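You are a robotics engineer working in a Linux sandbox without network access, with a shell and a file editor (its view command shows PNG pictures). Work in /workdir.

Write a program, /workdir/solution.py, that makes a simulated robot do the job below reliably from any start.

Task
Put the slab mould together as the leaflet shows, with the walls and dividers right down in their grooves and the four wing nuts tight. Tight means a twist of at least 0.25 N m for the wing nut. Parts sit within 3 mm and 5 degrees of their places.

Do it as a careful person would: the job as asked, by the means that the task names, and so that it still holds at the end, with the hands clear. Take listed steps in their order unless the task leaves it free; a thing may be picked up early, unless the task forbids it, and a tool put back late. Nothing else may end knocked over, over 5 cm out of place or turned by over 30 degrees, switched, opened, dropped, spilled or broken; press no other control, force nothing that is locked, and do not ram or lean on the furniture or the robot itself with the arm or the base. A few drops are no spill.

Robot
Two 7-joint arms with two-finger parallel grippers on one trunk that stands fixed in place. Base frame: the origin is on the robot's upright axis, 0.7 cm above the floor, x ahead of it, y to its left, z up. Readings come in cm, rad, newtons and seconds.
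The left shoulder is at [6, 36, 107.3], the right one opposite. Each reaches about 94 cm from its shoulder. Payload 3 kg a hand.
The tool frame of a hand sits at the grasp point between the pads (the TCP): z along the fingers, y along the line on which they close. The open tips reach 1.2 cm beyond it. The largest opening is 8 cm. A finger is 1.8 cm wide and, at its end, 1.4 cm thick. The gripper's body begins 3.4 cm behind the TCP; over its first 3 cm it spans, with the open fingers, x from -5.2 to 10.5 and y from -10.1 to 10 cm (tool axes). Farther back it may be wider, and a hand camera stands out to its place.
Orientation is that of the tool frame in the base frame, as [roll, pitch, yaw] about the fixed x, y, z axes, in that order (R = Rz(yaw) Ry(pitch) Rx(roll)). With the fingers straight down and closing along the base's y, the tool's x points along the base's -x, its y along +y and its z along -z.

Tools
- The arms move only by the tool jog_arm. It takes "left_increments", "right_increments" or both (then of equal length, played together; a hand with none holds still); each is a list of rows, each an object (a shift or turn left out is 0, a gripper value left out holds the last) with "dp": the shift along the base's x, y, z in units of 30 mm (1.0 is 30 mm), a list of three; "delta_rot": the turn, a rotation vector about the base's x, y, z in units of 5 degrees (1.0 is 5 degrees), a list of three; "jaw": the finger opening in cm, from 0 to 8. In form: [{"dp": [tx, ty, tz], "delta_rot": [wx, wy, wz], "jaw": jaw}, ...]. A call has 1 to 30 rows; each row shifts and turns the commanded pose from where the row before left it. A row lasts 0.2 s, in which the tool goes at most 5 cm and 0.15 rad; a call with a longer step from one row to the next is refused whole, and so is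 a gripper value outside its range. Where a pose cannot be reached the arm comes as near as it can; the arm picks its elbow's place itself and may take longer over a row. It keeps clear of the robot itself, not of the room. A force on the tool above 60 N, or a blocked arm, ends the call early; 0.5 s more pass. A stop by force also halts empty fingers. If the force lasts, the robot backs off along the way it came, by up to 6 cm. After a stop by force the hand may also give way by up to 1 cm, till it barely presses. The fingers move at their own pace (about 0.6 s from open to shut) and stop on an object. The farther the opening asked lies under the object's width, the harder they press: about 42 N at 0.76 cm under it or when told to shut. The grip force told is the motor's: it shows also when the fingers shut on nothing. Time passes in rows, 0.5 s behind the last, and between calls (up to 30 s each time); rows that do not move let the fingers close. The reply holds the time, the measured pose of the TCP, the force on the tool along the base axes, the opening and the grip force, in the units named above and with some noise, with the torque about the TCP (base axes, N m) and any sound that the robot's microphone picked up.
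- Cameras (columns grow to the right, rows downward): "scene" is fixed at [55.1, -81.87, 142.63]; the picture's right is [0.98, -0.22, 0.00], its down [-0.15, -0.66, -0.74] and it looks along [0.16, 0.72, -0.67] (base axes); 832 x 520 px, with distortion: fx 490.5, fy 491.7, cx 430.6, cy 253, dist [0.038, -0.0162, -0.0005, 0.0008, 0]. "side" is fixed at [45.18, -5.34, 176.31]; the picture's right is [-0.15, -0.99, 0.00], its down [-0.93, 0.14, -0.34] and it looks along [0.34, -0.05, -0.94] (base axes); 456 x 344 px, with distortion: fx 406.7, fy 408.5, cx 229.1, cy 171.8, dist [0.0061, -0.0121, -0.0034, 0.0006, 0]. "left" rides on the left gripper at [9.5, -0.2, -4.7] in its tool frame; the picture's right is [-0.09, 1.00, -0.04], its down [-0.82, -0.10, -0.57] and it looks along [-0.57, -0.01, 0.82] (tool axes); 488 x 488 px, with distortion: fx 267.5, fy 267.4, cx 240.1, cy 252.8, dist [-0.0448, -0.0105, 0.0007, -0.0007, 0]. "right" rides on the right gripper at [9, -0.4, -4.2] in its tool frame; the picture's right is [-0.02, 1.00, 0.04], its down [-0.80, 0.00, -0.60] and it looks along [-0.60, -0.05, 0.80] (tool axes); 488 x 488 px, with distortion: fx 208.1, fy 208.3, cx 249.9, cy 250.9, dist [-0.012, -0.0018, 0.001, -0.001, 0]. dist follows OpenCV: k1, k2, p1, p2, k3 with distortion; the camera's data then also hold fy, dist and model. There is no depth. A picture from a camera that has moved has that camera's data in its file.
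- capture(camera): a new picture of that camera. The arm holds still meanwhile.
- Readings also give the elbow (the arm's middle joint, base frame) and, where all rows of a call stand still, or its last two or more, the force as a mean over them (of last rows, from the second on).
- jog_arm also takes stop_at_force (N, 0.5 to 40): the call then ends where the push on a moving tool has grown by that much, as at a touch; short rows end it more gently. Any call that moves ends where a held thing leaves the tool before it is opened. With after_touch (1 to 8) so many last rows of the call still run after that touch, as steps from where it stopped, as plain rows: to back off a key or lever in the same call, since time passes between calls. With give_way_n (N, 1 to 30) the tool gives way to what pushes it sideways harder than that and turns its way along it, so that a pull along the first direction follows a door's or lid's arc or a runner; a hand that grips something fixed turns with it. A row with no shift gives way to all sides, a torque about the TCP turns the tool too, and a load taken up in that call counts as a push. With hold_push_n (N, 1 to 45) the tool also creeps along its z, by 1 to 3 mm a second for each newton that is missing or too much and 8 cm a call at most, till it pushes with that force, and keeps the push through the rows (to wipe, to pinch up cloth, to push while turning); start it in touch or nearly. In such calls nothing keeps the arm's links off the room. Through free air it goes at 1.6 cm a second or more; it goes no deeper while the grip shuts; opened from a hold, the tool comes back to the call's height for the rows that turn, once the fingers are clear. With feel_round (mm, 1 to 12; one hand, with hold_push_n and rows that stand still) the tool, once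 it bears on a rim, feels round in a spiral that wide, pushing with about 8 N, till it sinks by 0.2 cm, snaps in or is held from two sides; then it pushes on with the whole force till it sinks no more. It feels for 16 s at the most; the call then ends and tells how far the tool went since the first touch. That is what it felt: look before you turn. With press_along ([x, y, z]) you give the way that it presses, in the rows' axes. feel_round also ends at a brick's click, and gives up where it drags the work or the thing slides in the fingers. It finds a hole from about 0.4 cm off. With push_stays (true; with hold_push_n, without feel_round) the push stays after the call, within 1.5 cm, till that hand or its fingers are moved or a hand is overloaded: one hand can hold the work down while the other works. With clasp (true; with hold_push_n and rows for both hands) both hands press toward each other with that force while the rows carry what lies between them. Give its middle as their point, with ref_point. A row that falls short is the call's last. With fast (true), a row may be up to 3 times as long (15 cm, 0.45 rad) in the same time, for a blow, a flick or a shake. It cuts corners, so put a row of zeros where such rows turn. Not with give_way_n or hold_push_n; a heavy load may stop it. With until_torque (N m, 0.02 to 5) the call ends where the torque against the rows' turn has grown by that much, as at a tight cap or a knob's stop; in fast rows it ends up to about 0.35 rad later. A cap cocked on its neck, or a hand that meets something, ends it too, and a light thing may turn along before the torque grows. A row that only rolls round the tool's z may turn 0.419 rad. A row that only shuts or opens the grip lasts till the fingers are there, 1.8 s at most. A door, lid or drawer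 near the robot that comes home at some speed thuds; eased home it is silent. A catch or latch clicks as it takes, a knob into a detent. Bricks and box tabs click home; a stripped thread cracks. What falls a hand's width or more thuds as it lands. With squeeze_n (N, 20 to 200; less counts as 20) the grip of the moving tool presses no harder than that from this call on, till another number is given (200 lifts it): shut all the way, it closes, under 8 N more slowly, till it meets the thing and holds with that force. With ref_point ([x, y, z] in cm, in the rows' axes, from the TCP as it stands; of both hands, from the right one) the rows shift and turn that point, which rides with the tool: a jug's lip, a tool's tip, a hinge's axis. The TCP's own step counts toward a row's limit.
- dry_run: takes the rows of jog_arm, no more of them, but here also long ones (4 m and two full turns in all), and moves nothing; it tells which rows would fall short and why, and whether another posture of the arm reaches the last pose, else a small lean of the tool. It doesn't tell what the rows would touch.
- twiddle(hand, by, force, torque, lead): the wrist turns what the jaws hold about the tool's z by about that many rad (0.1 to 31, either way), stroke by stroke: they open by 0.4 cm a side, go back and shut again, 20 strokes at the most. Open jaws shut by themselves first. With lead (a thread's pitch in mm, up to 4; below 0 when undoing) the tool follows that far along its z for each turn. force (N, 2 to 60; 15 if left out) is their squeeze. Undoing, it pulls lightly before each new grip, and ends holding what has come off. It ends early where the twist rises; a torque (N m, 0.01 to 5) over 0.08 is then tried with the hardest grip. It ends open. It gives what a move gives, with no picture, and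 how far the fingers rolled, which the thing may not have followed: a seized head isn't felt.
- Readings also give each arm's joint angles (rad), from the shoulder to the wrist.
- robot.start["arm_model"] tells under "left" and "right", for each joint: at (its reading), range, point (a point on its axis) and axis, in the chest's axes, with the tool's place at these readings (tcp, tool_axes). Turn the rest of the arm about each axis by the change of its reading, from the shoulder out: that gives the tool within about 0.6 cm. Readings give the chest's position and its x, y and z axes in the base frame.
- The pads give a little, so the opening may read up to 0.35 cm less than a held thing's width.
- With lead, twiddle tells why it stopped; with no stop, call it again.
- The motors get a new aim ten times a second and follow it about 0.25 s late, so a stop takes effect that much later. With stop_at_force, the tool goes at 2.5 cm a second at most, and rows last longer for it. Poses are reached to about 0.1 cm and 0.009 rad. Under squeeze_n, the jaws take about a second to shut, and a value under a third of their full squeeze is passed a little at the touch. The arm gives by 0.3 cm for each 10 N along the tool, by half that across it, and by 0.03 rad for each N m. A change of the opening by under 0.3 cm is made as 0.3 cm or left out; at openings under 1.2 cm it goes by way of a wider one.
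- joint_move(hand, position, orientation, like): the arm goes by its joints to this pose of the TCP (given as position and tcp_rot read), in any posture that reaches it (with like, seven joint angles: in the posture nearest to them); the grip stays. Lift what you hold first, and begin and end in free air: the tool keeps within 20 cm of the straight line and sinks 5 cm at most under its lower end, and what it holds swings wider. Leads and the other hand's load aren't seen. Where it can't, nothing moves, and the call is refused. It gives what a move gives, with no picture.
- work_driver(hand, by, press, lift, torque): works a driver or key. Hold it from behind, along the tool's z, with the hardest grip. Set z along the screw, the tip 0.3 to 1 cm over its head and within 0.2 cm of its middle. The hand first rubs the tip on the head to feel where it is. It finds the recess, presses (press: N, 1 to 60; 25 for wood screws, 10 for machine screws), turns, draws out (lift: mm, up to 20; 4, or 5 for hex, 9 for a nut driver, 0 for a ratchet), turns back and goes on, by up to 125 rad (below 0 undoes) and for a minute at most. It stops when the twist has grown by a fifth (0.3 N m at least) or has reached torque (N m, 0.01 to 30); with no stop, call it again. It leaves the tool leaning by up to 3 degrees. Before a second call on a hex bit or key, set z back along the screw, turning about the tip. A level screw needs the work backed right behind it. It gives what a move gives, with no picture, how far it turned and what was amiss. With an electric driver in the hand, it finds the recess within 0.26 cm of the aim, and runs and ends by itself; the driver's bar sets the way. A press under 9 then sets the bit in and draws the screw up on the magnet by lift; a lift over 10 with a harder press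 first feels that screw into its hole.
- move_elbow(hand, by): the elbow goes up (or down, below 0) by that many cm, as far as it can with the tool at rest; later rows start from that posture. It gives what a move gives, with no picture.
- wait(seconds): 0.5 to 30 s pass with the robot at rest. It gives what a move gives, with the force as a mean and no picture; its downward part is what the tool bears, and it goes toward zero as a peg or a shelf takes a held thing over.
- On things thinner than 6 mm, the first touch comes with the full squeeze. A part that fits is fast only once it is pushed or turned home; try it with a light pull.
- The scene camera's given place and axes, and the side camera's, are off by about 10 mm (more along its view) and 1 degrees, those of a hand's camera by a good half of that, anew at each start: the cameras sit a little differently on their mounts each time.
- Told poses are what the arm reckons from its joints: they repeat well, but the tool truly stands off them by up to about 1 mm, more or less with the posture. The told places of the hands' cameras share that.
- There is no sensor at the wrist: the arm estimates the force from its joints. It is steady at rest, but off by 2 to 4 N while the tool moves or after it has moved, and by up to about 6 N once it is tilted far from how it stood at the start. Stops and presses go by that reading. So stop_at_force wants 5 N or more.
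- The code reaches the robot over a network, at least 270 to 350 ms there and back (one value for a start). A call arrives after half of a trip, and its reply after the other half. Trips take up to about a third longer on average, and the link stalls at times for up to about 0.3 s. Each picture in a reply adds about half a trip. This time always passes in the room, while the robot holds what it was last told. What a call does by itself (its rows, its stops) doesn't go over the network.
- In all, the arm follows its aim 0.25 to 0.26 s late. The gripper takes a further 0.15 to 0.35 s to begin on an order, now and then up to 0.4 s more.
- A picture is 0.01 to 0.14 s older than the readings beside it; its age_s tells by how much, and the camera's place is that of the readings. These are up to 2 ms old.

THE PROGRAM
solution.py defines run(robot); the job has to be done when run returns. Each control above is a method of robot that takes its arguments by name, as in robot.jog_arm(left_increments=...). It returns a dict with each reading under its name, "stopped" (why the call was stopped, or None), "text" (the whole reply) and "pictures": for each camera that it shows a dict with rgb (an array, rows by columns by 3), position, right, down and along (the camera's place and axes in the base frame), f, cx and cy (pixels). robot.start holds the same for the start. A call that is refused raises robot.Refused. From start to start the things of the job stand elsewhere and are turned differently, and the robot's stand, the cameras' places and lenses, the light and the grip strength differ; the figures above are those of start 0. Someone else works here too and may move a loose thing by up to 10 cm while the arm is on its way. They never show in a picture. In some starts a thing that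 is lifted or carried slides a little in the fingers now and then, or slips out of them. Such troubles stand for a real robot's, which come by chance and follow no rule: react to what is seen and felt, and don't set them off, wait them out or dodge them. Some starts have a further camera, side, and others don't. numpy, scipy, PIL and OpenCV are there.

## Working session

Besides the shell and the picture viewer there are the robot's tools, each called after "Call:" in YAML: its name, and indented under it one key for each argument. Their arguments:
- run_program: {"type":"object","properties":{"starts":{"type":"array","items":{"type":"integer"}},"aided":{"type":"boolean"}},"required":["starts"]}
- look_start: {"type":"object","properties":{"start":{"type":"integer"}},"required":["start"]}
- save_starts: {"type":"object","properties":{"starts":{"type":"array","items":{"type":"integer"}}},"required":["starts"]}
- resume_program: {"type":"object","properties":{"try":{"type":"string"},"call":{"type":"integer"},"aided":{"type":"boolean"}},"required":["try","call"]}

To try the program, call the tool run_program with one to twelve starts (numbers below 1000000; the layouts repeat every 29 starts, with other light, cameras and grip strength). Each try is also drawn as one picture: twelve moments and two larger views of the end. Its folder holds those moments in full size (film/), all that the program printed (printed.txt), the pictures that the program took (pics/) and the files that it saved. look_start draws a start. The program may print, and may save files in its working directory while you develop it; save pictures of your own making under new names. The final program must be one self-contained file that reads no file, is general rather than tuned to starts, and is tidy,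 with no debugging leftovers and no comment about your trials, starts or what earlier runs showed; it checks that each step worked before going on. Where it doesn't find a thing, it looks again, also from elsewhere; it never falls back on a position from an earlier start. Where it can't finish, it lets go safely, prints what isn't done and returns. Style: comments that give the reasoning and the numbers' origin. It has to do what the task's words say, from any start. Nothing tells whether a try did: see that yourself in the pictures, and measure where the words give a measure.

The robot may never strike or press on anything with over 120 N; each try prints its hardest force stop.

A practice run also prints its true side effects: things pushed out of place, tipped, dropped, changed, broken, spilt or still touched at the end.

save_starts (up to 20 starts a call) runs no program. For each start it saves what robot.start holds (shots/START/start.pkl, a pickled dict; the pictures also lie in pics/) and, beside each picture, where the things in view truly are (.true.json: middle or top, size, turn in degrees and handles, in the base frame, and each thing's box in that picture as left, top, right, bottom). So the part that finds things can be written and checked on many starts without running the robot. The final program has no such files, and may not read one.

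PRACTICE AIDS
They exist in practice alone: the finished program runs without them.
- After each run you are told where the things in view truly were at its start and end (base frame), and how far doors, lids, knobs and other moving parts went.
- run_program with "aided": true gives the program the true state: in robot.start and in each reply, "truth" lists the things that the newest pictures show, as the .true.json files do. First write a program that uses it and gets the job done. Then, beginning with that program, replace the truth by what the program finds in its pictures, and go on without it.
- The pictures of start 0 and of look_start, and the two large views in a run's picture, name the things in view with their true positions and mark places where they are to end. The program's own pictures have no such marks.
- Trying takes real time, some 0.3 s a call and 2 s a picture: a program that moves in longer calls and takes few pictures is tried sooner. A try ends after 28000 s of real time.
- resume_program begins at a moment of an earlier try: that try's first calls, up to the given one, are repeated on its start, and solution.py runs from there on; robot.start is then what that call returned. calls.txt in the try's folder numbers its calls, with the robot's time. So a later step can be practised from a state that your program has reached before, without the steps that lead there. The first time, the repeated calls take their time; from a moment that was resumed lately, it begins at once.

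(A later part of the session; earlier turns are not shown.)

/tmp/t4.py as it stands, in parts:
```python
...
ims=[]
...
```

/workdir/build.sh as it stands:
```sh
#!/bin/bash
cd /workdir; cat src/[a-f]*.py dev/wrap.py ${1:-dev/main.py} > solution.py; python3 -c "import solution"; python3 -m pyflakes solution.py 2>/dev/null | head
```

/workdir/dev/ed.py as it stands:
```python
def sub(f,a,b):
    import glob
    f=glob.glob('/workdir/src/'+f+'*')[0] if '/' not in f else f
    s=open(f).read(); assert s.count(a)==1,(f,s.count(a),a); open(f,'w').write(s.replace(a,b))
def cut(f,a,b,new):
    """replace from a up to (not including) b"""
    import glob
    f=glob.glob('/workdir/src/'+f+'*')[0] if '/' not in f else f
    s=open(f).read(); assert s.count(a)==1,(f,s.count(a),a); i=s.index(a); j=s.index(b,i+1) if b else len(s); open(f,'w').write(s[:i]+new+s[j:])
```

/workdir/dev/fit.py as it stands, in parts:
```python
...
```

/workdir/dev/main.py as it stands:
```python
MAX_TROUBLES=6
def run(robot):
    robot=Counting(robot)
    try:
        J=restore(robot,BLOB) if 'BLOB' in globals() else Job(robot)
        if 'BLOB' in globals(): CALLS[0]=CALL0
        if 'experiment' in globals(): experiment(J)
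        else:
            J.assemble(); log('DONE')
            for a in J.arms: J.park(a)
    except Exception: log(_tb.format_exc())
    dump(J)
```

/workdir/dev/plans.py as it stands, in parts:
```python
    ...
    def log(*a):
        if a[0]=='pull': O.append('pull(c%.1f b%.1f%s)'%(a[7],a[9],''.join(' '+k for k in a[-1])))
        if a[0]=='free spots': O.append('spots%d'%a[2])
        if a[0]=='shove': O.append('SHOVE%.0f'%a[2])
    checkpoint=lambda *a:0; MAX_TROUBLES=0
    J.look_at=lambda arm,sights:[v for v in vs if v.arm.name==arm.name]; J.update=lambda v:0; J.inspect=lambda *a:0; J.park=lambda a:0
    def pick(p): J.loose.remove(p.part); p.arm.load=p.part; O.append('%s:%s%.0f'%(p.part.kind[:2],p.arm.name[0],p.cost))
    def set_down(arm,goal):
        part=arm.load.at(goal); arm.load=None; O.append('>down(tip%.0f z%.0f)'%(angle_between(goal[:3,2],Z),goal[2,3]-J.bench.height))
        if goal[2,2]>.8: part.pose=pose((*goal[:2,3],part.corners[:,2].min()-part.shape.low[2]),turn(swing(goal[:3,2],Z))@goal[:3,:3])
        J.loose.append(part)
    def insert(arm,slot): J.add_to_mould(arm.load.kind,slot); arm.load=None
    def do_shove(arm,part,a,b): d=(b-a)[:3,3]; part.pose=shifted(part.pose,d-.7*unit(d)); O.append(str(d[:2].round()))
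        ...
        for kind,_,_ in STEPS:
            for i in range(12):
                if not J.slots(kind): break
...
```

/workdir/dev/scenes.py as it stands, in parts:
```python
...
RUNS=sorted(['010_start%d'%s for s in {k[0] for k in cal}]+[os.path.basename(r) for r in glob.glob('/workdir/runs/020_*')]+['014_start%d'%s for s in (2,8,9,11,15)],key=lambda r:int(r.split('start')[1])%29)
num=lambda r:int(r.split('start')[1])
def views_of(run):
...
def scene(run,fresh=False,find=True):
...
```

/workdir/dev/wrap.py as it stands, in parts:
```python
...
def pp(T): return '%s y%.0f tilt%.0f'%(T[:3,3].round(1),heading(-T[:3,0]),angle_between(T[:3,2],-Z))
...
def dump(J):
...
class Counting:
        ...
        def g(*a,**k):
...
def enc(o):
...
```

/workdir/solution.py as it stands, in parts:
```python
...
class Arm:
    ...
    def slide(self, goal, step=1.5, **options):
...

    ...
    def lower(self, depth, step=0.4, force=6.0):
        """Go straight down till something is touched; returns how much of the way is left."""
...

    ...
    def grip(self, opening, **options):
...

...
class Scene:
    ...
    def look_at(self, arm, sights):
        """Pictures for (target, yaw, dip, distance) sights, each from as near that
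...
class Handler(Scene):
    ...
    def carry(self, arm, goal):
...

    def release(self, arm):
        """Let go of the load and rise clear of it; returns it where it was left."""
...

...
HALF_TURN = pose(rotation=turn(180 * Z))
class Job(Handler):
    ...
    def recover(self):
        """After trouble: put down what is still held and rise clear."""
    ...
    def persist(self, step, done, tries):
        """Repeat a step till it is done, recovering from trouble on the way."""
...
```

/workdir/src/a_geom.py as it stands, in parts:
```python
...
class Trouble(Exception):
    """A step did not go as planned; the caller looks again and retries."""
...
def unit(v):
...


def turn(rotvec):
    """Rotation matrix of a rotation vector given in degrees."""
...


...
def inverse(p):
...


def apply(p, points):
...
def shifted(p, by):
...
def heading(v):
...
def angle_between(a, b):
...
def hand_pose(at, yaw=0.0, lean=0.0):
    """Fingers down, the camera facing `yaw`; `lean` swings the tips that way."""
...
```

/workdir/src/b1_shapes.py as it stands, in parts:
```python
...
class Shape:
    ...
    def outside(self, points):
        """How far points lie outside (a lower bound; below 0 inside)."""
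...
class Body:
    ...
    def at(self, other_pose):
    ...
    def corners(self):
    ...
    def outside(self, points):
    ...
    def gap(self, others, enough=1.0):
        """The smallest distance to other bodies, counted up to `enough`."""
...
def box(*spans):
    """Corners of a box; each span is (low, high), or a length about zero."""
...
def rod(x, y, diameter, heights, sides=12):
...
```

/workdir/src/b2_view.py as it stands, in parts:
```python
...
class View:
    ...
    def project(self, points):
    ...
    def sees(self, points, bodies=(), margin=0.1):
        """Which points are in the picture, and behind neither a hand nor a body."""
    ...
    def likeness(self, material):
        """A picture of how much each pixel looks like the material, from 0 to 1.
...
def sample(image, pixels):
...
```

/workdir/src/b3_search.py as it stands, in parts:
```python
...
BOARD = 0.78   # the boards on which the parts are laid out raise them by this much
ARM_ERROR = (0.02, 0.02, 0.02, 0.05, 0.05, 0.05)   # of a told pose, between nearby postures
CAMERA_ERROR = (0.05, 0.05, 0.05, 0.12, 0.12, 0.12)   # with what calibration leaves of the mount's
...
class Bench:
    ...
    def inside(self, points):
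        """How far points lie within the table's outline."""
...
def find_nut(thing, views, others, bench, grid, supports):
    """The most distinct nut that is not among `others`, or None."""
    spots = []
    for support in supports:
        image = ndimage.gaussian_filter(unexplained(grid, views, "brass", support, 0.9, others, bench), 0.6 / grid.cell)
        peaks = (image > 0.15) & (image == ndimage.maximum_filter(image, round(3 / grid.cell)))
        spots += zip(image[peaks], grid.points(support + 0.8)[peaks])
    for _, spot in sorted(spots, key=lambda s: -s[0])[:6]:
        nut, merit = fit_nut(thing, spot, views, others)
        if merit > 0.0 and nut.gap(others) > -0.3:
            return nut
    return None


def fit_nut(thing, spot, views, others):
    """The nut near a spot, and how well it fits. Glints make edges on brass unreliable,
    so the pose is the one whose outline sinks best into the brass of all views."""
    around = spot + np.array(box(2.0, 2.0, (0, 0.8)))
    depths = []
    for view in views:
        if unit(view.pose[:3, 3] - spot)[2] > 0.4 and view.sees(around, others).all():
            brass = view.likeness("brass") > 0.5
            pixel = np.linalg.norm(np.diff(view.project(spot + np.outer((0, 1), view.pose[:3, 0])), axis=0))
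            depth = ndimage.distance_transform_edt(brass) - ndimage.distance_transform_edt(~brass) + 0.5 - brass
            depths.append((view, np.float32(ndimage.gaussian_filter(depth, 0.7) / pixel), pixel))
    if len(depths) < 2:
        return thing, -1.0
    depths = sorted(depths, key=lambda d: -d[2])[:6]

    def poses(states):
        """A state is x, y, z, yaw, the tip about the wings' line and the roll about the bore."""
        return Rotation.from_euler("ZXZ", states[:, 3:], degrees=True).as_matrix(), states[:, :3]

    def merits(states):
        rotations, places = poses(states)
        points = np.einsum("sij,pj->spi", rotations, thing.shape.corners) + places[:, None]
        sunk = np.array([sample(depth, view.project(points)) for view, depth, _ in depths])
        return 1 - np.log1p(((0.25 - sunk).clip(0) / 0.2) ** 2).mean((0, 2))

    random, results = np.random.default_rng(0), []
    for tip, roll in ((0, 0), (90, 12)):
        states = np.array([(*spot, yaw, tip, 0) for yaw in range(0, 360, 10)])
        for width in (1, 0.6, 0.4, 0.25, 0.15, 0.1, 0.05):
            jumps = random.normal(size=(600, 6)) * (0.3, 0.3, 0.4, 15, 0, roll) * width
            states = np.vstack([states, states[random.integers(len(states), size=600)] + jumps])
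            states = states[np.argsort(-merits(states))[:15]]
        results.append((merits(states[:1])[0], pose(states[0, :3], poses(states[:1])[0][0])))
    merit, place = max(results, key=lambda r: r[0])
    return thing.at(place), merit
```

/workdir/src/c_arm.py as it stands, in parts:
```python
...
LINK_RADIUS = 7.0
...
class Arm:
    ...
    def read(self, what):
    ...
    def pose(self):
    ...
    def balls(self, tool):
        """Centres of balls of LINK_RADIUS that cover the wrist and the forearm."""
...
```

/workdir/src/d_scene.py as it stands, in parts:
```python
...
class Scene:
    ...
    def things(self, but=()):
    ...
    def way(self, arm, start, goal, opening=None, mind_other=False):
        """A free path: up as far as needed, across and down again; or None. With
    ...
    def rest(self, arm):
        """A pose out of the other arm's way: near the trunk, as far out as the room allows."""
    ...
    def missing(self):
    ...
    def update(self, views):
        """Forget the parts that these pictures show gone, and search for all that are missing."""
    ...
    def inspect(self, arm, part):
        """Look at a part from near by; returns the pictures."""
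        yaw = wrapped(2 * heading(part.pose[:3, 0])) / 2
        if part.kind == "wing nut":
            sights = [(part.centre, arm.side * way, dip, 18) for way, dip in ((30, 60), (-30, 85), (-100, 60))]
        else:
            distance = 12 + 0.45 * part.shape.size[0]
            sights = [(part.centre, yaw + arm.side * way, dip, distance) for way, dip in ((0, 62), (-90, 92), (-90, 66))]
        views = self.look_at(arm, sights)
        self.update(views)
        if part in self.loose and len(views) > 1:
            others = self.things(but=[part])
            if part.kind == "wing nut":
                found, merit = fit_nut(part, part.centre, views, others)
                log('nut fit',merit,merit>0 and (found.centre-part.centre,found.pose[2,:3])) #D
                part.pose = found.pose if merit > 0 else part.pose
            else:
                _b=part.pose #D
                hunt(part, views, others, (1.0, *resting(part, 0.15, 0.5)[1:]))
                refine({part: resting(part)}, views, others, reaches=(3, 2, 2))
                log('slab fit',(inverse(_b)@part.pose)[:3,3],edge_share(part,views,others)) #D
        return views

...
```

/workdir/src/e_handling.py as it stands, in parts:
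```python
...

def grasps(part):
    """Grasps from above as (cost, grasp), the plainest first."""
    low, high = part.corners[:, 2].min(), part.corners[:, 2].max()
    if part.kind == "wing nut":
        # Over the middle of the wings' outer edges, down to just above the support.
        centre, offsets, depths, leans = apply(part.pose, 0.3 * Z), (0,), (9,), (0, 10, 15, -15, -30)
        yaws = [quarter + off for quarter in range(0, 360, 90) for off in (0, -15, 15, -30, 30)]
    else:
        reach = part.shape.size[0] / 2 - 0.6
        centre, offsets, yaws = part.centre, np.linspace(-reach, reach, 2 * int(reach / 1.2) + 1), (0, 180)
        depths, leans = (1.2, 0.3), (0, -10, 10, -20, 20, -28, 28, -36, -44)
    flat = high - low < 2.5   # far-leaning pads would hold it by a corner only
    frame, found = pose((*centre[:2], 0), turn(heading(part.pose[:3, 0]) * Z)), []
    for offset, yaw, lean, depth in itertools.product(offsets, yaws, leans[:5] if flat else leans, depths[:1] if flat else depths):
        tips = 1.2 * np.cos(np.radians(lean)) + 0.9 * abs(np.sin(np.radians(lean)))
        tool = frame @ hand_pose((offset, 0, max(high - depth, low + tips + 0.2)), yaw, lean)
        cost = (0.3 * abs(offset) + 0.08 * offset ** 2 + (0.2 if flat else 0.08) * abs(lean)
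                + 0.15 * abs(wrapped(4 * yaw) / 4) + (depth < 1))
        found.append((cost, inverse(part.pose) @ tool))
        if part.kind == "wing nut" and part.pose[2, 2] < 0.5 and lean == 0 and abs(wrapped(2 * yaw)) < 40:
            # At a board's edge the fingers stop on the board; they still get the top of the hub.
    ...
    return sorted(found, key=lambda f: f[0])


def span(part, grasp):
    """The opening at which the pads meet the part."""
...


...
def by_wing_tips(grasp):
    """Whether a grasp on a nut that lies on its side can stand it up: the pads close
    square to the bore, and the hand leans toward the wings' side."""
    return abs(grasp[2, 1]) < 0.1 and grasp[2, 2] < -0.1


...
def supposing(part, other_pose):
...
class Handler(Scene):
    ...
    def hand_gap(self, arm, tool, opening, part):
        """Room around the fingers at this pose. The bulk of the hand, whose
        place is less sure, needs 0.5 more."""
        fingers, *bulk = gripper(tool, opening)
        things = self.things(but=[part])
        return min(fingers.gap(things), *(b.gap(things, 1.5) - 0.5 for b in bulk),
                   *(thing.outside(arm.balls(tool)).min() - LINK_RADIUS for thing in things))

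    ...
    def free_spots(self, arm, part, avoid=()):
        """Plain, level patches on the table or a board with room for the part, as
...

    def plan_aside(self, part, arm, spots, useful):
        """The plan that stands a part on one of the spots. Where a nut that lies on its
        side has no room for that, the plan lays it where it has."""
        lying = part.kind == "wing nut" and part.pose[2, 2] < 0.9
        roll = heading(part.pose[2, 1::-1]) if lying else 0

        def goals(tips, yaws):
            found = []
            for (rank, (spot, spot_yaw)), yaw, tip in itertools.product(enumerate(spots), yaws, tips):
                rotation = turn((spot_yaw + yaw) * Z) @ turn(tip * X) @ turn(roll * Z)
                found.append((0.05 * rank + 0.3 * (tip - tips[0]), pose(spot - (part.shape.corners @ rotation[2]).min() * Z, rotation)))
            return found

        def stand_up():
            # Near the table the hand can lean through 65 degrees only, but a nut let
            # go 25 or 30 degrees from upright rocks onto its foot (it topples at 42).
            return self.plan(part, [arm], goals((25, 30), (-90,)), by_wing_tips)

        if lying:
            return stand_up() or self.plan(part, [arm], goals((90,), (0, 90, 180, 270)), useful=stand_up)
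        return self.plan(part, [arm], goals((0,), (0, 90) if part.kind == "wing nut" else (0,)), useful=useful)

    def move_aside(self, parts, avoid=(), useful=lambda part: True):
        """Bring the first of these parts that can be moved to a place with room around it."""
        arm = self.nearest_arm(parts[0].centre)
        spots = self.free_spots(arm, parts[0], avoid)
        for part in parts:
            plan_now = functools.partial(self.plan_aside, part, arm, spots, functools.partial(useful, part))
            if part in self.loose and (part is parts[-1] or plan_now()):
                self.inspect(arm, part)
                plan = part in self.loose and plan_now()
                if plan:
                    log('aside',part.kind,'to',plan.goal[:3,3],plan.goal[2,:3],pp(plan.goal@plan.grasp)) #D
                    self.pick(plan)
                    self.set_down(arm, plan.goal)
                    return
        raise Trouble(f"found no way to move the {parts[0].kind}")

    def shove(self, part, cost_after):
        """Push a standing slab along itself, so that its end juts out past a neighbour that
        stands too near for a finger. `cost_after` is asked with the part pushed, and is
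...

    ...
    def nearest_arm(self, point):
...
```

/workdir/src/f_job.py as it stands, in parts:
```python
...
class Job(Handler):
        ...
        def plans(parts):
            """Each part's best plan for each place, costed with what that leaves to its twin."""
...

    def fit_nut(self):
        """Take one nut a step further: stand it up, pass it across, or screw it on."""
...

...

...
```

```bash
cd /workdir && python3 - <<'EOF'
exec(open('dev/ed.py').read())
cut('b3','def fit_nut(',None,'''def fit_nut(thing, spot, views, others):
    """The nut near a spot, and how well it fits. Glints make edges on brass unreliable, so
    the pose is the one that stays within the brass of all views and fills it all round."""
    around = spot + np.array(box(2.0, 2.0, (0, 0.8)))
    compass = np.array(rod(0, 0, 2, (0,)))[:, :2]
    outlines = []
    for view in views:
        if unit(view.pose[:3, 3] - spot)[2] > 0.4 and view.sees(around, others).all():
            brass, middle = view.likeness("brass") > 0.5, view.project(spot)
            per_cm = np.linalg.norm(view.project(spot + view.pose[:3, 0]) - middle)
            depth = ndimage.distance_transform_edt(brass) - ndimage.distance_transform_edt(~brass) + 0.5 - brass
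            labels, pixels = ndimage.label(brass)[0][brass], np.argwhere(brass)[:, ::-1]
            distances = np.linalg.norm(pixels - middle, axis=1) / per_cm
            blob = np.isin(labels, labels[distances < 1.2])
            # A patch that runs into other brass or wood tells nothing of the nut's extent.
            extent = (pixels[blob] @ compass.T).max(0) if blob.any() and distances[blob].max() < 3 else -np.inf
            outlines.append((per_cm, view, np.float32(ndimage.gaussian_filter(depth, 0.7) / per_cm), extent))
    if len(outlines) < 2:
        return thing, -1.0
    outlines = sorted(outlines, key=lambda o: -o[0])[:6]

    def rotations(states):
        """A state is x, y, z, yaw, the tip about the wings' line and the roll about the bore."""
        return Rotation.from_euler("ZXZ", states[:, 3:], degrees=True).as_matrix()

    def merits(states):
        points = np.einsum("sij,pj->spi", rotations(states), thing.shape.corners) + states[:, None, :3]
        misfit = 0
        for per_cm, view, depth, extent in outlines:
            pixels = view.project(points)
            for weight, lack in ((1, 0.15 - sample(depth, pixels)), (0.5, (extent - (pixels @ compass.T).max(1)) / per_cm)):
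                misfit += weight * np.log1p((lack.clip(0) / 0.2) ** 2).mean(1)
        return 1 - misfit / len(outlines)

    # On its side a nut balances on its hub (90) or tips over onto its wings (115).
    random, results = np.random.default_rng(0), []
    for tips, slack in (((0,), (0, 0)), ((90, 115), (8, 12))):
        states = np.array([(*spot, yaw, tip, 0) for yaw in range(0, 360, 10) for tip in tips])
        for width in (1, 0.6, 0.4, 0.25, 0.15, 0.1, 0.05):
            jumps = random.normal(size=(600, 6)) * (0.3, 0.3, 0.4, 15, *slack) * width
            states = np.vstack([states, states[random.integers(len(states), size=600)] + jumps])
            states[:, 4] = states[:, 4].clip(0.8 * tips[0], tips[-1])
            states = states[np.argsort(-merits(states))[:15]]
        results.append((merits(states[:1])[0], pose(states[0, :3], rotations(states[:1])[0])))
    merit, place = max(results, key=lambda r: r[0])
    return thing.at(place), merit
''')
sub('b3','if merit > 0.0 and nut.gap(others) > -0.3:','if merit > 0.0 and all(b.outside(apply(nut.pose, [-0.6 * Z])) > 0.3 for b in others):')
EOF
python3 /tmp/t4.py; cat > /tmp/t6.py <<'EOF'
exec(open('/workdir/dev/scenes.py').read())
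RUNS+=[os.path.basename(r) for r in glob.glob('/workdir/runs/022_*')]
for run in RUNS[int(sys.argv[1])::2]:
    J,V,vs=scene(run); J.loose=[b for b in J.loose if b.kind!='wing nut']; log=lambda *a:0
    if run=='020_start48': continue
    J.update(vs); o=[]
    pickle.dump(enc({k:v for k,v in J.__dict__.items() if k not in ('robot','arms')}),open(f'/workdir/dev/scene{run}.pkl','wb'))
    th=things(num(run)%29); z0=min(t['foot_top_z'][0] for t in th if 'board' in t['name'])
    for t in th:
        if t['name']=='wing nut':
            b=min(J.loose,key=lambda b:np.linalg.norm(b.centre-t['centre'])); d=b.centre-t['centre']-(J.bench.height-z0)*Z
            o.append('%.1f %4.1f %3d/%3.0f m%.2f'%(np.hypot(*d[:2]),d[2],t['tilt'],angle_between(b.pose[:3,2],Z),fit_nut(b,b.centre,vs,J.things(but=[b]))[1]))
    print('%2d'%(num(run)%29),' | '.join(o),J.missing(),flush=True)
EOF
export OMP_NUM_THREADS=1; (python3 /tmp/t6.py 0 > /tmp/o0 2>&1 & python3 /tmp/t6.py 1 > /tmp/o1 2>&1; wait); cat /tmp/o0 /tmp/o1 | sort -n
```

```text
0.7842719 (array([58.693,  9.016, 73.959]), array([-0.002,  0.906, -0.423])) [(36, 30, 18), (1, 6, 18), (-95, 30, 18)]
0.8051097 (array([60.174, 17.237, 75.511]), array([ 0.024,  0.906, -0.423])) [(27, 32, 19), (-29, 8, 18), (-97, 31, 19)]
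0.8387464 (array([55.906, 25.655, 75.015]), array([-0.345,  0.938,  0.028])) [(72, 25, 29), (-3, 9, 27), (-68, 26, 30)]
0.826356 (array([77.117, 47.859, 75.299]), array([0., 0., 1.])) [(53, 58, 50), (41, 52, 43), (21, 47, 38)]
 0 0.1  0.1  90/ 84 m0.80 | 0.1  0.1   0/  0 m0.73 | 0.1  0.1   0/  0 m0.74 | 0.1  0.1   0/  0 m0.75 []
 0 0.1 -0.0  90/ 89 m0.83 | 0.1  0.1   0/  0 m0.77 | 0.1  0.1   0/  0 m0.79 | 0.0  0.1   0/  0 m0.81 []
 1 0.1 -0.2  90/104 m0.69 | 0.1 -0.2   0/  0 m0.67 | 0.2 -0.2   0/  0 m0.69 | 0.1 -0.2   0/  0 m0.63 []
 2 0.1 -0.1   0/  0 m0.80 | 0.0 -0.1   0/  0 m0.79 | 0.0 -0.0   0/  0 m0.82 | 0.1 -0.1  90/ 90 m0.84 []
 3 0.1  0.0  90/ 89 m0.81 | 0.1  0.1   0/  0 m0.81 | 0.1  0.1   0/  0 m0.77 | 0.1  0.0  90/ 86 m0.78 []
 4 0.1 -0.0  90/ 83 m0.78 | 0.1  0.1  90/ 98 m0.79 | 1.4  0.0  90/ 85 m0.75 | 0.0  0.1   0/  0 m0.72 []
 4 0.2 -0.2  90/ 88 m0.77 | 0.2 -0.1  90/ 93 m0.84 | 0.2 -0.1  90/ 92 m0.78 | 0.1 -0.2   0/  0 m0.75 []
 5 0.0  0.1  90/ 95 m0.85 | 0.1  0.1  90/ 90 m0.85 | 0.0  0.1   0/  0 m0.81 | 0.1  0.1  90/ 91 m0.86 []
 6 0.1  0.1  80/ 77 m0.80 | 0.1  0.1  90/ 89 m0.80 | 0.0  0.1   0/  0 m0.74 | 0.1  0.1  90/ 83 m0.81 []
 7 0.0  0.0  90/ 95 m0.78 | 0.3 -0.1  89/ 89 m0.79 | 0.1 -0.0   0/  0 m0.72 | 0.1 -0.2   0/  0 m0.75 []
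 7 0.0 -0.0  90/ 92 m0.76 | 0.0 -0.0  89/ 90 m0.82 | 0.1 -0.1   0/  0 m0.71 | 0.1 -0.1   0/  0 m0.71 []
 8 0.1  0.0  95/ 97 m0.80 | 0.1 -0.0  90/ 82 m0.84 | 0.2 -0.0   0/  0 m0.76 | 0.2  0.0   0/  0 m0.78 []
 9 0.1 -0.0  90/ 85 m0.81 | 0.1 -0.1  92/ 91 m0.79 | 0.1 -0.0   0/  0 m0.73 | 0.0 -0.0  90/ 91 m0.82 []
10 0.1  0.1  90/ 93 m0.82 | 0.2 -0.0   0/  0 m0.63 | 0.1  0.2  90/103 m0.70 | 0.2  0.0   0/  0 m0.63 []
11 0.1  0.0  90/ 85 m0.85 | 0.2  0.1  90/ 84 m0.81 | 0.0  0.0   0/  0 m0.76 | 0.0  0.0   0/  0 m0.75 []
11 0.2 -0.0  90/ 90 m0.71 | 0.1  0.1  90/ 81 m0.81 | 0.0  0.1   0/  0 m0.72 | 0.0  0.1   0/  0 m0.70 []
12 0.0  0.1  90/105 m0.83 | 0.1  0.0  90/ 89 m0.84 | 0.1 -0.0   0/  0 m0.77 | 0.1  0.0   0/  0 m0.72 []
13 0.2 -0.1  90/ 83 m0.85 | 0.1  0.0   0/  0 m0.83 | 0.1  0.0   0/  0 m0.83 | 0.2 -0.0  93/ 94 m0.85 []
14 0.2  0.1  90/ 83 m0.78 | 0.1  0.0  90/ 78 m0.74 | 0.2 -0.1   0/  0 m0.70 | 0.1  0.1  90/ 89 m0.82 []
14 0.4  0.1  90/ 78 m0.82 | 0.0 -0.0  90/ 86 m0.81 | 0.0 -0.1   0/  0 m0.77 | 0.4 -0.0  90/ 83 m0.81 []
15 0.1 -0.1   0/  0 m0.74 | 0.0 -0.1  90/ 86 m0.82 | 0.0 -0.1   0/  0 m0.76 | 0.1 -0.1   0/  0 m0.79 []
16 0.1 -0.0  90/ 95 m0.86 | 0.1 -0.2   0/  0 m0.67 | 0.1 -0.1  90/ 84 m0.83 | 0.1 -0.1   0/  0 m0.75 []
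17 0.1 -0.0  90/ 82 m0.82 | 0.1 -0.0  90/ 90 m0.86 | 0.0  0.1   0/  0 m0.82 | 0.1 -0.1  90/ 90 m0.89 []
17 0.4 -0.0  90/ 88 m0.81 | 0.1 -0.0  90/ 89 m0.79 | 0.0  0.0   0/  0 m0.79 | 0.1 -0.0  90/ 89 m0.81 []
18 0.0  0.0   0/  0 m0.78 | 0.0 -0.0  90/ 88 m0.82 | 0.1  0.0   0/  0 m0.80 | 0.6  0.2  82/ 74 m0.82 []
19 0.1 -0.0   0/  0 m0.71 | 0.0 -0.1   0/  0 m0.74 | 0.1 -0.0   0/  0 m0.76 | 0.1 -0.1  90/ 75 m0.79 []
20 0.0 -0.0  88/ 87 m0.84 | 0.1  0.0  90/ 93 m0.83 | 0.1  0.0   0/  0 m0.81 | 0.2  0.0   0/  0 m0.84 []
21 0.3 -0.1  90/ 85 m0.82 | 0.1 -0.1  90/ 95 m0.82 | 0.3 -0.1  90/ 87 m0.82 | 0.2  0.0   0/  0 m0.78 []
22 0.0  0.0   0/  0 m0.81 | 0.1  0.1   0/  0 m0.81 | 0.0  0.1   0/  0 m0.80 | 0.1  0.1   0/  0 m0.80 []
23 0.1 -0.0  83/ 89 m0.81 | 0.1 -0.1  90/ 86 m0.81 | 0.1 -0.1  90/ 89 m0.82 | 0.1  0.0   0/  0 m0.81 []
24 0.1 -0.0   0/  0 m0.75 | 0.0 -0.1   0/  0 m0.75 | 0.1 -0.0   0/  0 m0.77 | 0.1 -0.0   0/  0 m0.74 []
25 0.1 -0.1  90/ 98 m0.73 | 0.1 -0.1  90/ 88 m0.74 | 0.1 -0.2   0/  0 m0.65 | 0.2 -0.1   0/  0 m0.69 []
26 0.2  0.2  90/ 94 m0.72 | 0.2  0.2  90/ 89 m0.74 | 0.1  0.2   0/  0 m0.74 | 0.2  0.2   0/  0 m0.74 []
27 0.1 -0.0  90/ 87 m0.84 | 0.1  0.0   0/  0 m0.82 | 0.1  0.0  90/ 89 m0.84 | 0.1 -0.0  90/ 83 m0.84 []
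28 0.3 -0.1  90/ 89 m0.83 | 0.1 -0.1   0/  0 m0.80 | 0.1 -0.1   0/  0 m0.78 | 0.1 -0.1   0/  0 m0.81 []
```

```bash
cd /workdir && python3 - <<'EOF'
exec(open('dev/ed.py').read())
sub('b3','''    # On its side a nut balances on its hub (90) or tips over onto its wings (115).
''','')
sub('b3','''    for tips, slack in (((0,), (0, 0)), ((90, 115), (8, 12))):
        states = np.array([(*spot, yaw, tip, 0) for yaw in range(0, 360, 10) for tip in tips])''','''    for tip, roll in ((0, 0), (90, 12), (TOPPLED, 4)):
        states = np.array([(*spot, yaw, tip, 0) for yaw in range(0, 360, 10)])''')
sub('b3','15, *slack) * width','15, 0, roll) * width')
sub('b3','''            states[:, 4] = states[:, 4].clip(0.8 * tips[0], tips[-1])
''','')
sub('b3','if merit > 0.0 and all','if merit > 0.5 and all')
sub('b3','ARM_ERROR = ','TOPPLED = 115   # on its side a nut barely balances on its hub; a touch tips it this far, onto its wings\nARM_ERROR = ')
sub('d_','found.pose if merit > 0 else','found.pose if merit > 0.5 else')
cut('e_','def grasps(part):','def span(','''def tip_depth(lean):
    """How far below the TCP the leaning fingertips end, with 0.2 to spare."""
    return 1.4 * np.cos(np.radians(lean)) + 0.95 * abs(np.sin(np.radians(lean)))


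def slab_grasps(part, height):
    reach = part.shape.size[0] / 2 - 0.6
    flat = height < 2.5   # far-leaning pads would hold it by a corner only
    leans = (0, -10, 10, -20, 20) + (() if flat else (-28, 28, -36, -44))
    for offset, yaw, lean, depth in itertools.product(np.linspace(-reach, reach, 2 * int(reach / 1.2) + 1), (0, 180),
                                                      leans, (1.2,) if flat else (1.2, 0.3)):
        yield (0.3 * abs(offset) + 0.08 * offset ** 2 + (0.2 if flat else 0.08) * abs(lean) + (depth < 1),
               hand_pose((offset, 0, max(height - depth, tip_depth(lean))), yaw, lean))


def nut_grasps(lying):
    for quarter in range(0, 360, 90):
        by_tips = quarter % 180 > 0
        for off in (0, -15, 15, -30, 30):
            for lean in (0, 10, 15, -15, -30) + ((21, 26, 31, -40, -48, -55) if lying and by_tips and not off else ()):
                yield 0.2 * abs(lean) + 0.15 * abs(off), hand_pose(tip_depth(lean) * Z, quarter + off, lean)
        # At a board's edge one finger stops on the board. Along the bore the pads still
        # get the top of the hub; for the wings' tips the hand is canted.
        for aside, off in itertools.product((0, -0.6, 0.6) if lying else (), (0, -15, 15)):
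            for rise, cant in [(0, 0)] + ([(0.75, -10), (0.75, 10)] if by_tips else [(BOARD, 0)]):
                tool = hand_pose((tip_depth(0) + rise) * Z, quarter + off) @ pose(aside * X, turn(cant * X))
                yield 6 * (rise > 0) + 8 * abs(aside) + 0.15 * abs(off) + 0.4 * abs(cant), tool


def grasps(part):
    """Grasps from above as (cost, grasp), the plainest first."""
    if part.kind == "wing nut":   # aimed at the middle of the wings' outer edges
        centre, tools = apply(part.pose, 0.3 * Z), nut_grasps(part.pose[2, 2] < 0.5)
    else:
        centre, tools = part.centre, slab_grasps(part, np.ptp(part.corners[:, 2]))
    foot = inverse(part.pose) @ pose((*centre[:2], part.corners[:, 2].min()), turn(heading(part.pose[:3, 0]) * Z))
    return sorted(((cost, foot @ tool) for cost, tool in tools), key=lambda g: g[0])


''')
sub('e_','''    square to the bore, and the hand leans toward the wings' side."""
    return abs(grasp[2, 1]) < 0.1 and grasp[2, 2] < -0.1''','''    square to the bore, and the hand does not come from the foot's side."""
    return abs(grasp[2, 1]) < 0.1 and grasp[2, 2] < 0.1''')
sub('e_','''        place is less sure, needs 0.5 more."""''','''        place is less sure, needs 0.5 more, and 2 from what it can't rise above."""''')
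sub('e_','''        return min(fingers.gap(things), *(b.gap(things, 1.5) - 0.5 for b in bulk),
                   *(thing.outside(arm.balls(tool)).min() - LINK_RADIUS for thing in things))''','''        tall = [thing for thing in things if thing.kind in ("room", "leaflet")]
        return min(fingers.gap(things), *(min(b.gap(things, 1.5) - 0.5, b.gap(tall, 3) - 2) for b in bulk),
                   *(thing.outside(arm.balls(tool)).min() - LINK_RADIUS - 1.6 * (thing in tall) for thing in things))''')
cut('e_','    def plan_aside(','    def shove(','''    def plan_aside(self, part, arm, spots, useful):
        """The plan that stands a part on one of the spots. Where a nut that lies on its
        side has no room for that, the plan lays it where it has."""
        lying = part.kind == "wing nut" and part.pose[2, 2] < 0.9

        def resting_at(spot, yaw, tip, roll=0):
            rotation = turn(yaw * Z) @ turn(tip * X) @ turn(roll * Z)
            return pose(spot - (part.shape.corners @ rotation[2]).min() * Z, rotation)

        def goals(tips, yaws):
            roll = heading(part.pose[2, 1::-1]) if lying else 0
            return [(0.05 * rank + 0.07 * (tip - tips[0]) ** 2, resting_at(spot, spot_yaw + yaw, tip, roll))
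                    for (rank, (spot, spot_yaw)), yaw, tip in itertools.product(enumerate(spots), yaws, tips)]

        def stand_up():
            # Near the table the hand can lean through 80 degrees at best, but a nut let
            # go about 30 degrees from upright rocks onto its foot (it topples at 42).
            return self.plan(part, [arm], goals((25, 30, 35), (-90,)), by_wing_tips)

        def stand_up_if_toppled():
            foot = np.r_[part.centre[:2], part.corners[:, 2].min()]
            with supposing(part, resting_at(foot, heading(part.pose[:3, 0]), TOPPLED)):
                return stand_up()

        if lying:
            as_it_lies = goals((angle_between(part.pose[:3, 2], Z),), (0, 90, 180, 270))
            return stand_up() or self.plan(part, [arm], as_it_lies, useful=stand_up_if_toppled)
        return self.plan(part, [arm], goals((0,), (0, 90) if part.kind == "wing nut" else (0,)), useful=useful)

    def move_aside(self, parts, avoid=(), useful=lambda part: True):
        """Bring the first of these parts that can be moved to a place with room around it."""
        arm = self.nearest_arm(parts[0].centre)
        spots = self.free_spots(arm, parts[0], avoid)
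        for part in parts:
            plan_now = functools.partial(self.plan_aside, part, arm, spots, functools.partial(useful, part))
            if part in self.loose and (part is parts[-1] or plan_now()):
                self.inspect(arm, part)
                plan = part in self.loose and plan_now()
                if plan:
                    log('aside',part.kind,'to',plan.goal[:3,3],plan.goal[2,:3],pp(plan.goal@plan.grasp)) #D
                    self.pick(plan)
                    self.set_down(arm, plan.goal)
            if part not in self.loose:   # moved, or seen elsewhere: plan afresh
                return
        raise Trouble(f"found no way to move the {parts[0].kind}")

''')
s=open('dev/plans.py').read()
s=s.replace("    def pick(p): J.loose.remove(p.part); p.arm.load=p.part; O.append('%s:%s%.0f'%(p.part.kind[:2],p.arm.name[0],p.cost))",
"""    def pick(p):
        tool=p.part.pose@p.grasp; O.append('%s:%s%.0f'%(p.part.kind[:2],p.arm.name[0],p.cost))
        if p.part.pose[2,2]<.9: O[-1]+='/%.0f/%.0f'%(angle_between(tool[:3,2],-Z),angle_between((p.goal@p.grasp)[:3,2],-Z))
        if not J.way(p.arm,J.rest(p.arm),shifted(tool,(p.part.corners[:,2].max()+2.5-tool[2,3])*Z),8): O.append('NOWAY1')
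        J.loose.remove(p.part); p.arm.load=p.part.at(inverse(p.grasp))
        if not J.way(p.arm,tool,shifted(p.goal,2*Z)@p.grasp,p.opening-.5): O.append('NOWAY2')""")
s=s.replace("        if a[0]=='free spots': O.append('spots%d'%a[2])\n","").replace("'>down(tip%.0f z%.0f)'%(angle_between(goal[:3,2],Z),goal[2,3]-J.bench.height)","'>%.0f(%.0f,%.0f)'%(angle_between(goal[:3,2],Z),J.bench.inside(goal[:3,3]),goal[2,3]-J.bench.height)").replace("range(12)","range(20)")
s=s.replace("        J.loose.append(part)","        if goal[2,2]<.5 and os.environ.get('TOPPLE'): part.pose=pose(goal[:3,3]-.13*Z*(goal[2,2]>-.2),turn(heading(goal[:3,0])*Z)@turn(115*X))\n        J.loose.append(part)")
open('dev/plans.py','w').write(s)
s=open('dev/scenes.py').read()
s=s.replace("num=lambda","RUNS=[r for r in RUNS if r!='020_start48']+['022_start77']\nnum=lambda")
open('dev/scenes.py','w').write(s)
EOF
sed -i "s/^RUNS+=.*//; s/    print('%2d'%(num(run)%29),' | '.join(o),J.missing(),flush=True)/    KIT['wing nut']=5; n=len(J.loose); J.update(vs); KIT['wing nut']=4; print(num(run)%29,[x[9:] for x in o if '115' in x],J.missing(),len(J.loose)-n,end='; ')/" /tmp/t6.py
export OMP_NUM_THREADS=1; (python3 /tmp/t6.py 0 > /tmp/o0 2>&1 & python3 /tmp/t6.py 1 > /tmp/o1 2>&1; wait); cat /tmp/o0 /tmp/o1; echo
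export TOPPLE=1; (timeout 450 python3 dev/plans.py 'range(0,29,2)' nuts > /tmp/o0 2>&1 & timeout 450 python3 dev/plans.py 'range(1,29,2)' nuts > /tmp/o1 2>&1; wait); cat /tmp/o0 /tmp/o1 | sort -n | sed 's/wi://g'
```

```text
0 [] [] 0; 2 [] [] 0; 4 [] [] 0; 6 [] [] 0; 8 [] [] 0; 10 [] [] 0; 12 [] [] 0; 14 [] [] 0; 16 [] [] 0; 18 [] [] 0; 21 [] [] 0; 23 [] [] 0; 25 [] [] 0; 27 [] [] 0; 19 [] [] 0; 1 [] [] 0; 3 [] [] 0; 5 [] [] 0; 7 [] [] 0; 9 [] [] 0; 11 [] [] 0; 13 [] [] 0; 15 [] [] 0; 17 [] [] 0; 20 [] [] 0; 22 [] [] 0; 24 [] [] 0; 26 [] [] 0; 28 [] [] 0; 
0 pull(c3.1 b-1.7 clamp bar) cl:r3 >0(6,1) pull(c0.6 b-1.7) l2 l2 l4 l6/21/44 >25(8,1) l22 >0(15,9) r2 6s
1 pull(c0.4 b-1.1) l2 l10/30/30 >30(12,1) l2 l2 >0(11,1) l2 l4 >0(12,1) l22 >0(3,9) r2 9s
2 pull(c0.6 b-1.7) l2 l2 l12/15/15 >90(5,1) l4 >0(5,1) l3 l21/55/25 NOWAY1 NOWAY2 >35(10,1) l22 >0(9,9) r2 106s
3 pull(c0.6 b-1.0) l2 l2 l2/0/0 >90(4,1) l4/10/55 >25(9,1) l2 l20/55/25 NOWAY2 >35(5,1) l22 >0(3,9) r2 29s
4 pull(c1.1 b-0.6) l2 l19/10/61 >30(4,1) l2 l19/10/61 >30(4,1) l2 l5/15/50 >25(4,1) l22 >0(1,9) r2 9s
5 pull(c0.3 b-1.0) l2 l14/40/25 >25(11,2) l2 l5/15/50 >25(11,2) l2 l5/15/50 >25(10,2) l22 >0(14,9) r2 8s
6 pull(c0.5 b-1.3) l2 l4/0/0 >90(5,1) l4/10/55 >25(14,1) l2 l8/10/55 >25(14,1) l2 l20/55/25 NOWAY1 NOWAY2 >35(5,1) l22 >0(13,9) r2 128s
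7 pull(c2.2 b-1.5 wing nut) TROUBLE found no way to move the wing nut 77s
8 pull(c0.3 b-1.6) l2 l4 l2/0/0 >90(4,1) l19/10/61 NOWAY2 >30(11,1) l2 l15/31/49 >35(5,1) l2 15s
9 pull(c0.4 b-1.7) l2 l19/10/61 NOWAY2 >30(11,1) l2 l9/0/0 >90(6,1) l20/10/61 >30(12,1) l5 l16/31/49 >35(5,1) l22 >0(10,9) r2 64s
10 pull(c2.7 b-1.0) l2 l2 l4/10/55 >25(4,1) l2 l4/10/55 >25(4,1) l22 >0(6,9) r2 6s
11 pull(c0.5 b-1.5) l2 l2 l5/15/50 >25(4,1) l2 l19/10/61 >30(6,1) l22 >0(8,9) r2 6s
12 pull(c0.3 b-1.5) l2 l8 l10/30/30 >30(9,1) l2 l17/0/55 >35(5,1) l22 >0(11,9) r2 8s
13 pull(c1.6 b-1.1) l2 l2 l19/10/56 >35(4,1) l2 l19/10/61 >30(10,1) l22 >0(1,9) r2 6s
14 pull(c0.5 b-1.1) l2 l24/10/56 NOWAY2 >35(16,1) l2 l19/10/61 NOWAY2 >30(16,1) l2 l19/10/56 NOWAY2 >35(12,1) l22 >0(8,9) r2 15s
15 pull(c0.6 b-1.3) l2 l2 l4/10/10 >90(11,1) l2 >0(15,1) l2 l15/26/54 NOWAY2 >35(11,1) l22 >0(10,10) r2 13s
16 pull(c0.5 b-1.5) l2 l4 l19/10/61 NOWAY2 >30(10,1) l2 l6/0/0 >90(6,1) l20/55/25 NOWAY1 NOWAY2 >35(6,1) l22 >0(5,9) r2 31s
17 pull(c0.3 b-1.0) l10/10/50 >30(9,1) l2 l2 l5/15/50 >25(9,1) l2 l20/10/56 >35(5,1) l22 >0(3,9) r2 10s
18 pull(c0.4 b-1.5) l2 l5 l5/10/55 >25(5,1) l2 l12/10/55 >25(5,1) l22 >0(10,9) r2 6s
20 pull(c0.5 b-1.3) l2 l2 l5/10/55 >25(7,1) l2 TROUBLE found no way to move the wing nut 73s
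21 pull(c0.5 b-1.4) l6/15/50 >25(4,1) l2 l5/15/50 >25(4,1) l2 l3/0/0 >90(4,1) l2 >0(5,1) l4 l20/55/25 NOWAY1 NOWAY2 >35(4,1) l22 >0(10,9) r2 55s
22 pull(c0.4 b-1.0) l2 l12 l2 l2 >0(6,1) l22 >0(10,9) r2 4s
23 pull(c0.5 b-1.2) l2 l11/21/44 >25(4,1) l2 l5/0/0 >90(5,1) l14/30/30 >30(16,1) l2 l19/48/32 NOWAY2 >35(10,1) l22 >0(11,9) r2 78s
24 pull(c1.7 b-0.5) l2 l2 l4 l9 >0(9,1) l22 >0(14,10) r2 5s
25 pull(c2.9 b-0.9) l2 l4 l5/15/50 >25(5,1) l2 l2/0/0 >90(7,1) l17/26/54 NOWAY2 >35(10,1) l24 >0(-3,10) r2 12s
26 pull(c0.5 b-1.5) l2 l9/0/60 NOWAY2 >30(11,1) l2 l2/0/0 >90(8,1) l2 >0(15,1) l2 l14/26/54 >35(8,1) l22 >0(13,10) r2 14s
28 pull(c0.4 b-1.5) l2 l2 l2 l5/15/50 >25(4,1) l22 >0(5,9) r2 3s
```

```bash
cd /workdir && cat > dev/x5.py <<'EOF'
def experiment(J):
    J.persist(J.survey, lambda: J.surveyed, 3); arm=J.arms[0]; done=[]
    for variant in range(3):
      try:
        nuts=[b for b in J.loose if b.kind=='wing nut' and b.pose[2,2]>.9]
        spots=[s for s in J.free_spots(arm,nuts[0]) if s[0][2]<J.bench.height+.1]
        plan=None
        for n in nuts:
            goals=[(0.05*k,pose(sp+1.25*Z,turn((yaw-90)*Z)@turn(-50*X))) for k,(sp,yaw) in enumerate(spots)]
            plan=plan or J.plan(n,[arm],goals,lambda g: g[2,2]<-.999 and abs(g[0,1])>.99)
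        J.inspect(arm,plan.part); part=plan.part; yaw=heading(plan.goal[:3,0]); spot=plan.goal[:3,3]-1.25*Z
        for tip in (33,38,44,50):
            J.pick(plan._replace(part=part))
            R=turn(yaw*Z)@turn(-tip*X); goal=pose(spot-(part.shape.corners@R[2]).min()*Z,R)
            J.carry(arm,shifted(goal,2*Z)); left=arm.lower(3.8,.25,5.)
            way=-unit(R[:,2]*(1,1,0))
            if variant==1: arm.slide(shifted(arm.aim,.7*way),.1)
            if variant==2: arm.slide(shifted(arm.aim,.9*way),.06,hold_push_n=15,squeeze_n=20); arm.aim=arm.pose
            log('  touch',left-1.8,arm.read('ft_force'),arm.opening)
            J.release(arm); arm.grip(6,squeeze_n=200)
            vs=J.look_at(arm,[(spot,heading(-arm.pose[:3,0])+w,d,18) for w,d in ((0,85),(0,55))])
            old=pose(spot+Z,turn(yaw*Z)); part,m=fit_nut(part,spot+Z+.5*way,vs,J.things())
            log('RESULT',variant,tip,m,part.pose[2,2],part.centre-spot)
            if part.pose[:3,0]@old[:3,0]<0 and part.pose[2,2]>.9: part.pose=part.pose@HALF_TURN
            J.loose.append(part)
            if part.pose[2,2]<.9: break
      except Trouble as e: log('TROUBLE',e); J.recover()
EOF
./build.sh; cat dev/x5.py >> solution.py
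```

```text
(no output)
```

Call:
run_program:
  starts: [22,24]
  aided: true

```text
start 22: the program ran to its end; ended at 391 s after 185 calls; force stops 0; side effects: none; picture: runs/023_start22/film.png
truly, at the start (base frame, cm): slab mould base middle [78.1, -5.0, 77.6], turned -108.0 degrees; long mould wall middle [80.5, 32.0, 76.5], turned 170.0 degrees; short mould wall middle [84.3, 21.3, 76.5], turned 170.0 degrees; long white divider middle [71.2, -25.7, 76.1], turned 176.0 degrees; short blue divider middle [71.1, -32.3, 76.1], turned 174.0 degrees; clamp bar middle [70.1, -41.3, 74.4], turned 176.0 degrees; long mould wall middle [79.6, 27.4, 76.5], turned 170.0 degrees; short mould wall middle [83.4, 16.7, 76.5], turned -10.0 degrees; long white divider middle [69.9, -29.3, 76.1], turned 166.0 degrees; short blue divider middle [70.4, -37.6, 76.1], turned 176.0 degrees; clamp bar middle [69.8, -45.5, 74.4], turned 176.0 degrees; wing nut middle [72.2, 24.4, 74.8], turned 94.0 degrees; wing nut middle [70.6, 19.5, 74.8], turned 179.0 degrees; wing nut middle [65.8, 23.7, 74.8], turned 141.0 degrees; wing nut middle [64.5, 21.0, 74.8], turned -58.0 degrees; wall board middle [79.1, 24.6, 74.1], turned -100.0 degrees
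truly, at the end (base frame, cm): slab mould base middle [78.1, -5.0, 77.6], turned -108.0 degrees; long mould wall middle [80.5, 32.0, 76.5], turned 170.0 degrees; short mould wall middle [84.3, 21.3, 76.5], turned 170.0 degrees; long white divider middle [71.2, -25.7, 76.1], turned 176.0 degrees; short blue divider middle [71.1, -32.3, 76.1], turned 174.0 degrees; clamp bar middle [70.1, -41.3, 74.4], turned 176.0 degrees; long mould wall middle [79.6, 27.4, 76.5], turned 170.0 degrees; short mould wall middle [83.4, 16.7, 76.5], turned -10.0 degrees; long white divider middle [69.9, -29.3, 76.1], turned 166.0 degrees; short blue divider middle [70.4, -37.6, 76.1], turned 176.0 degrees; clamp bar middle [69.8, -45.5, 74.4], turned 176.0 degrees; wing nut middle [72.2, 24.4, 74.8], turned 94.0 degrees; wing nut middle [70.6, 19.5, 74.8], turned 179.0 degrees; wing nut middle [56.4, 5.5, 73.7], turned 2.0 degrees; wing nut middle [59.3, 13.8, 73.7], turned -1.0 degrees; wall board middle [79.1, 24.6, 74.1], turned -100.0 degrees

start 24: the program ran to its end; ended at 170 s after 67 calls; force stops 0; side effects: none; picture: runs/023_start24/film.png
truly, at the start (base frame, cm): slab mould base middle [79.3, 6.2, 78.7], turned -97.0 degrees; long mould wall middle [72.7, 43.2, 77.6], turned 180.0 degrees; short mould wall middle [78.8, 32.5, 77.6], turned 180.0 degrees; long white divider middle [81.4, -15.5, 77.2], turned -25.0 degrees; short blue divider middle [78.8, -23.9, 77.2], turned -13.0 degrees; clamp bar middle [77.8, -32.4, 75.4], turned 161.0 degrees; long mould wall middle [72.7, 38.1, 77.6], turned 180.0 degrees; short mould wall middle [78.8, 27.5, 77.6], turned 0.0 degrees; long white divider middle [79.7, -19.7, 77.2], turned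 167.0 degrees; short blue divider middle [77.8, -28.0, 77.2], turned 167.0 degrees; clamp bar middle [75.9, -36.3, 75.4], turned 163.0 degrees; wing nut middle [67.9, 33.4, 75.8], turned -154.0 degrees; wing nut middle [66.5, 25.6, 75.8], turned -40.0 degrees; wing nut middle [61.3, 33.3, 75.8], turned 74.0 degrees; wing nut middle [58.1, 27.6, 75.8], turned -72.0 degrees; divider board middle [78.4, -25.4, 75.0], turned -103.0 degrees
truly, at the end (base frame, cm): slab mould base middle [79.3, 6.2, 78.7], turned -97.0 degrees; long mould wall middle [72.7, 43.2, 77.6], turned 180.0 degrees; short mould wall middle [78.8, 32.5, 77.6], turned 180.0 degrees; long white divider middle [81.4, -15.5, 77.2], turned -25.0 degrees; short blue divider middle [78.8, -23.9, 77.2], turned -13.0 degrees; clamp bar middle [77.8, -32.4, 75.4], turned 161.0 degrees; long mould wall middle [72.7, 38.1, 77.6], turned 180.0 degrees; short mould wall middle [78.8, 27.5, 77.6], turned 0.0 degrees; long white divider middle [79.7, -19.7, 77.2], turned 167.0 degrees; short blue divider middle [77.8, -28.0, 77.2], turned 167.0 degrees; clamp bar middle [75.9, -36.3, 75.4], turned 163.0 degrees; wing nut middle [67.9, 33.4, 75.8], turned -154.0 degrees; wing nut middle [66.5, 25.6, 75.8], turned -40.0 degrees; wing nut middle [61.3, 33.3, 75.8], turned 74.0 degrees; wing nut middle [58.1, 27.6, 75.8], turned -72.0 degrees; wall board middle [72.7, 35.1, 75.0], turned -90.0 degrees
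```

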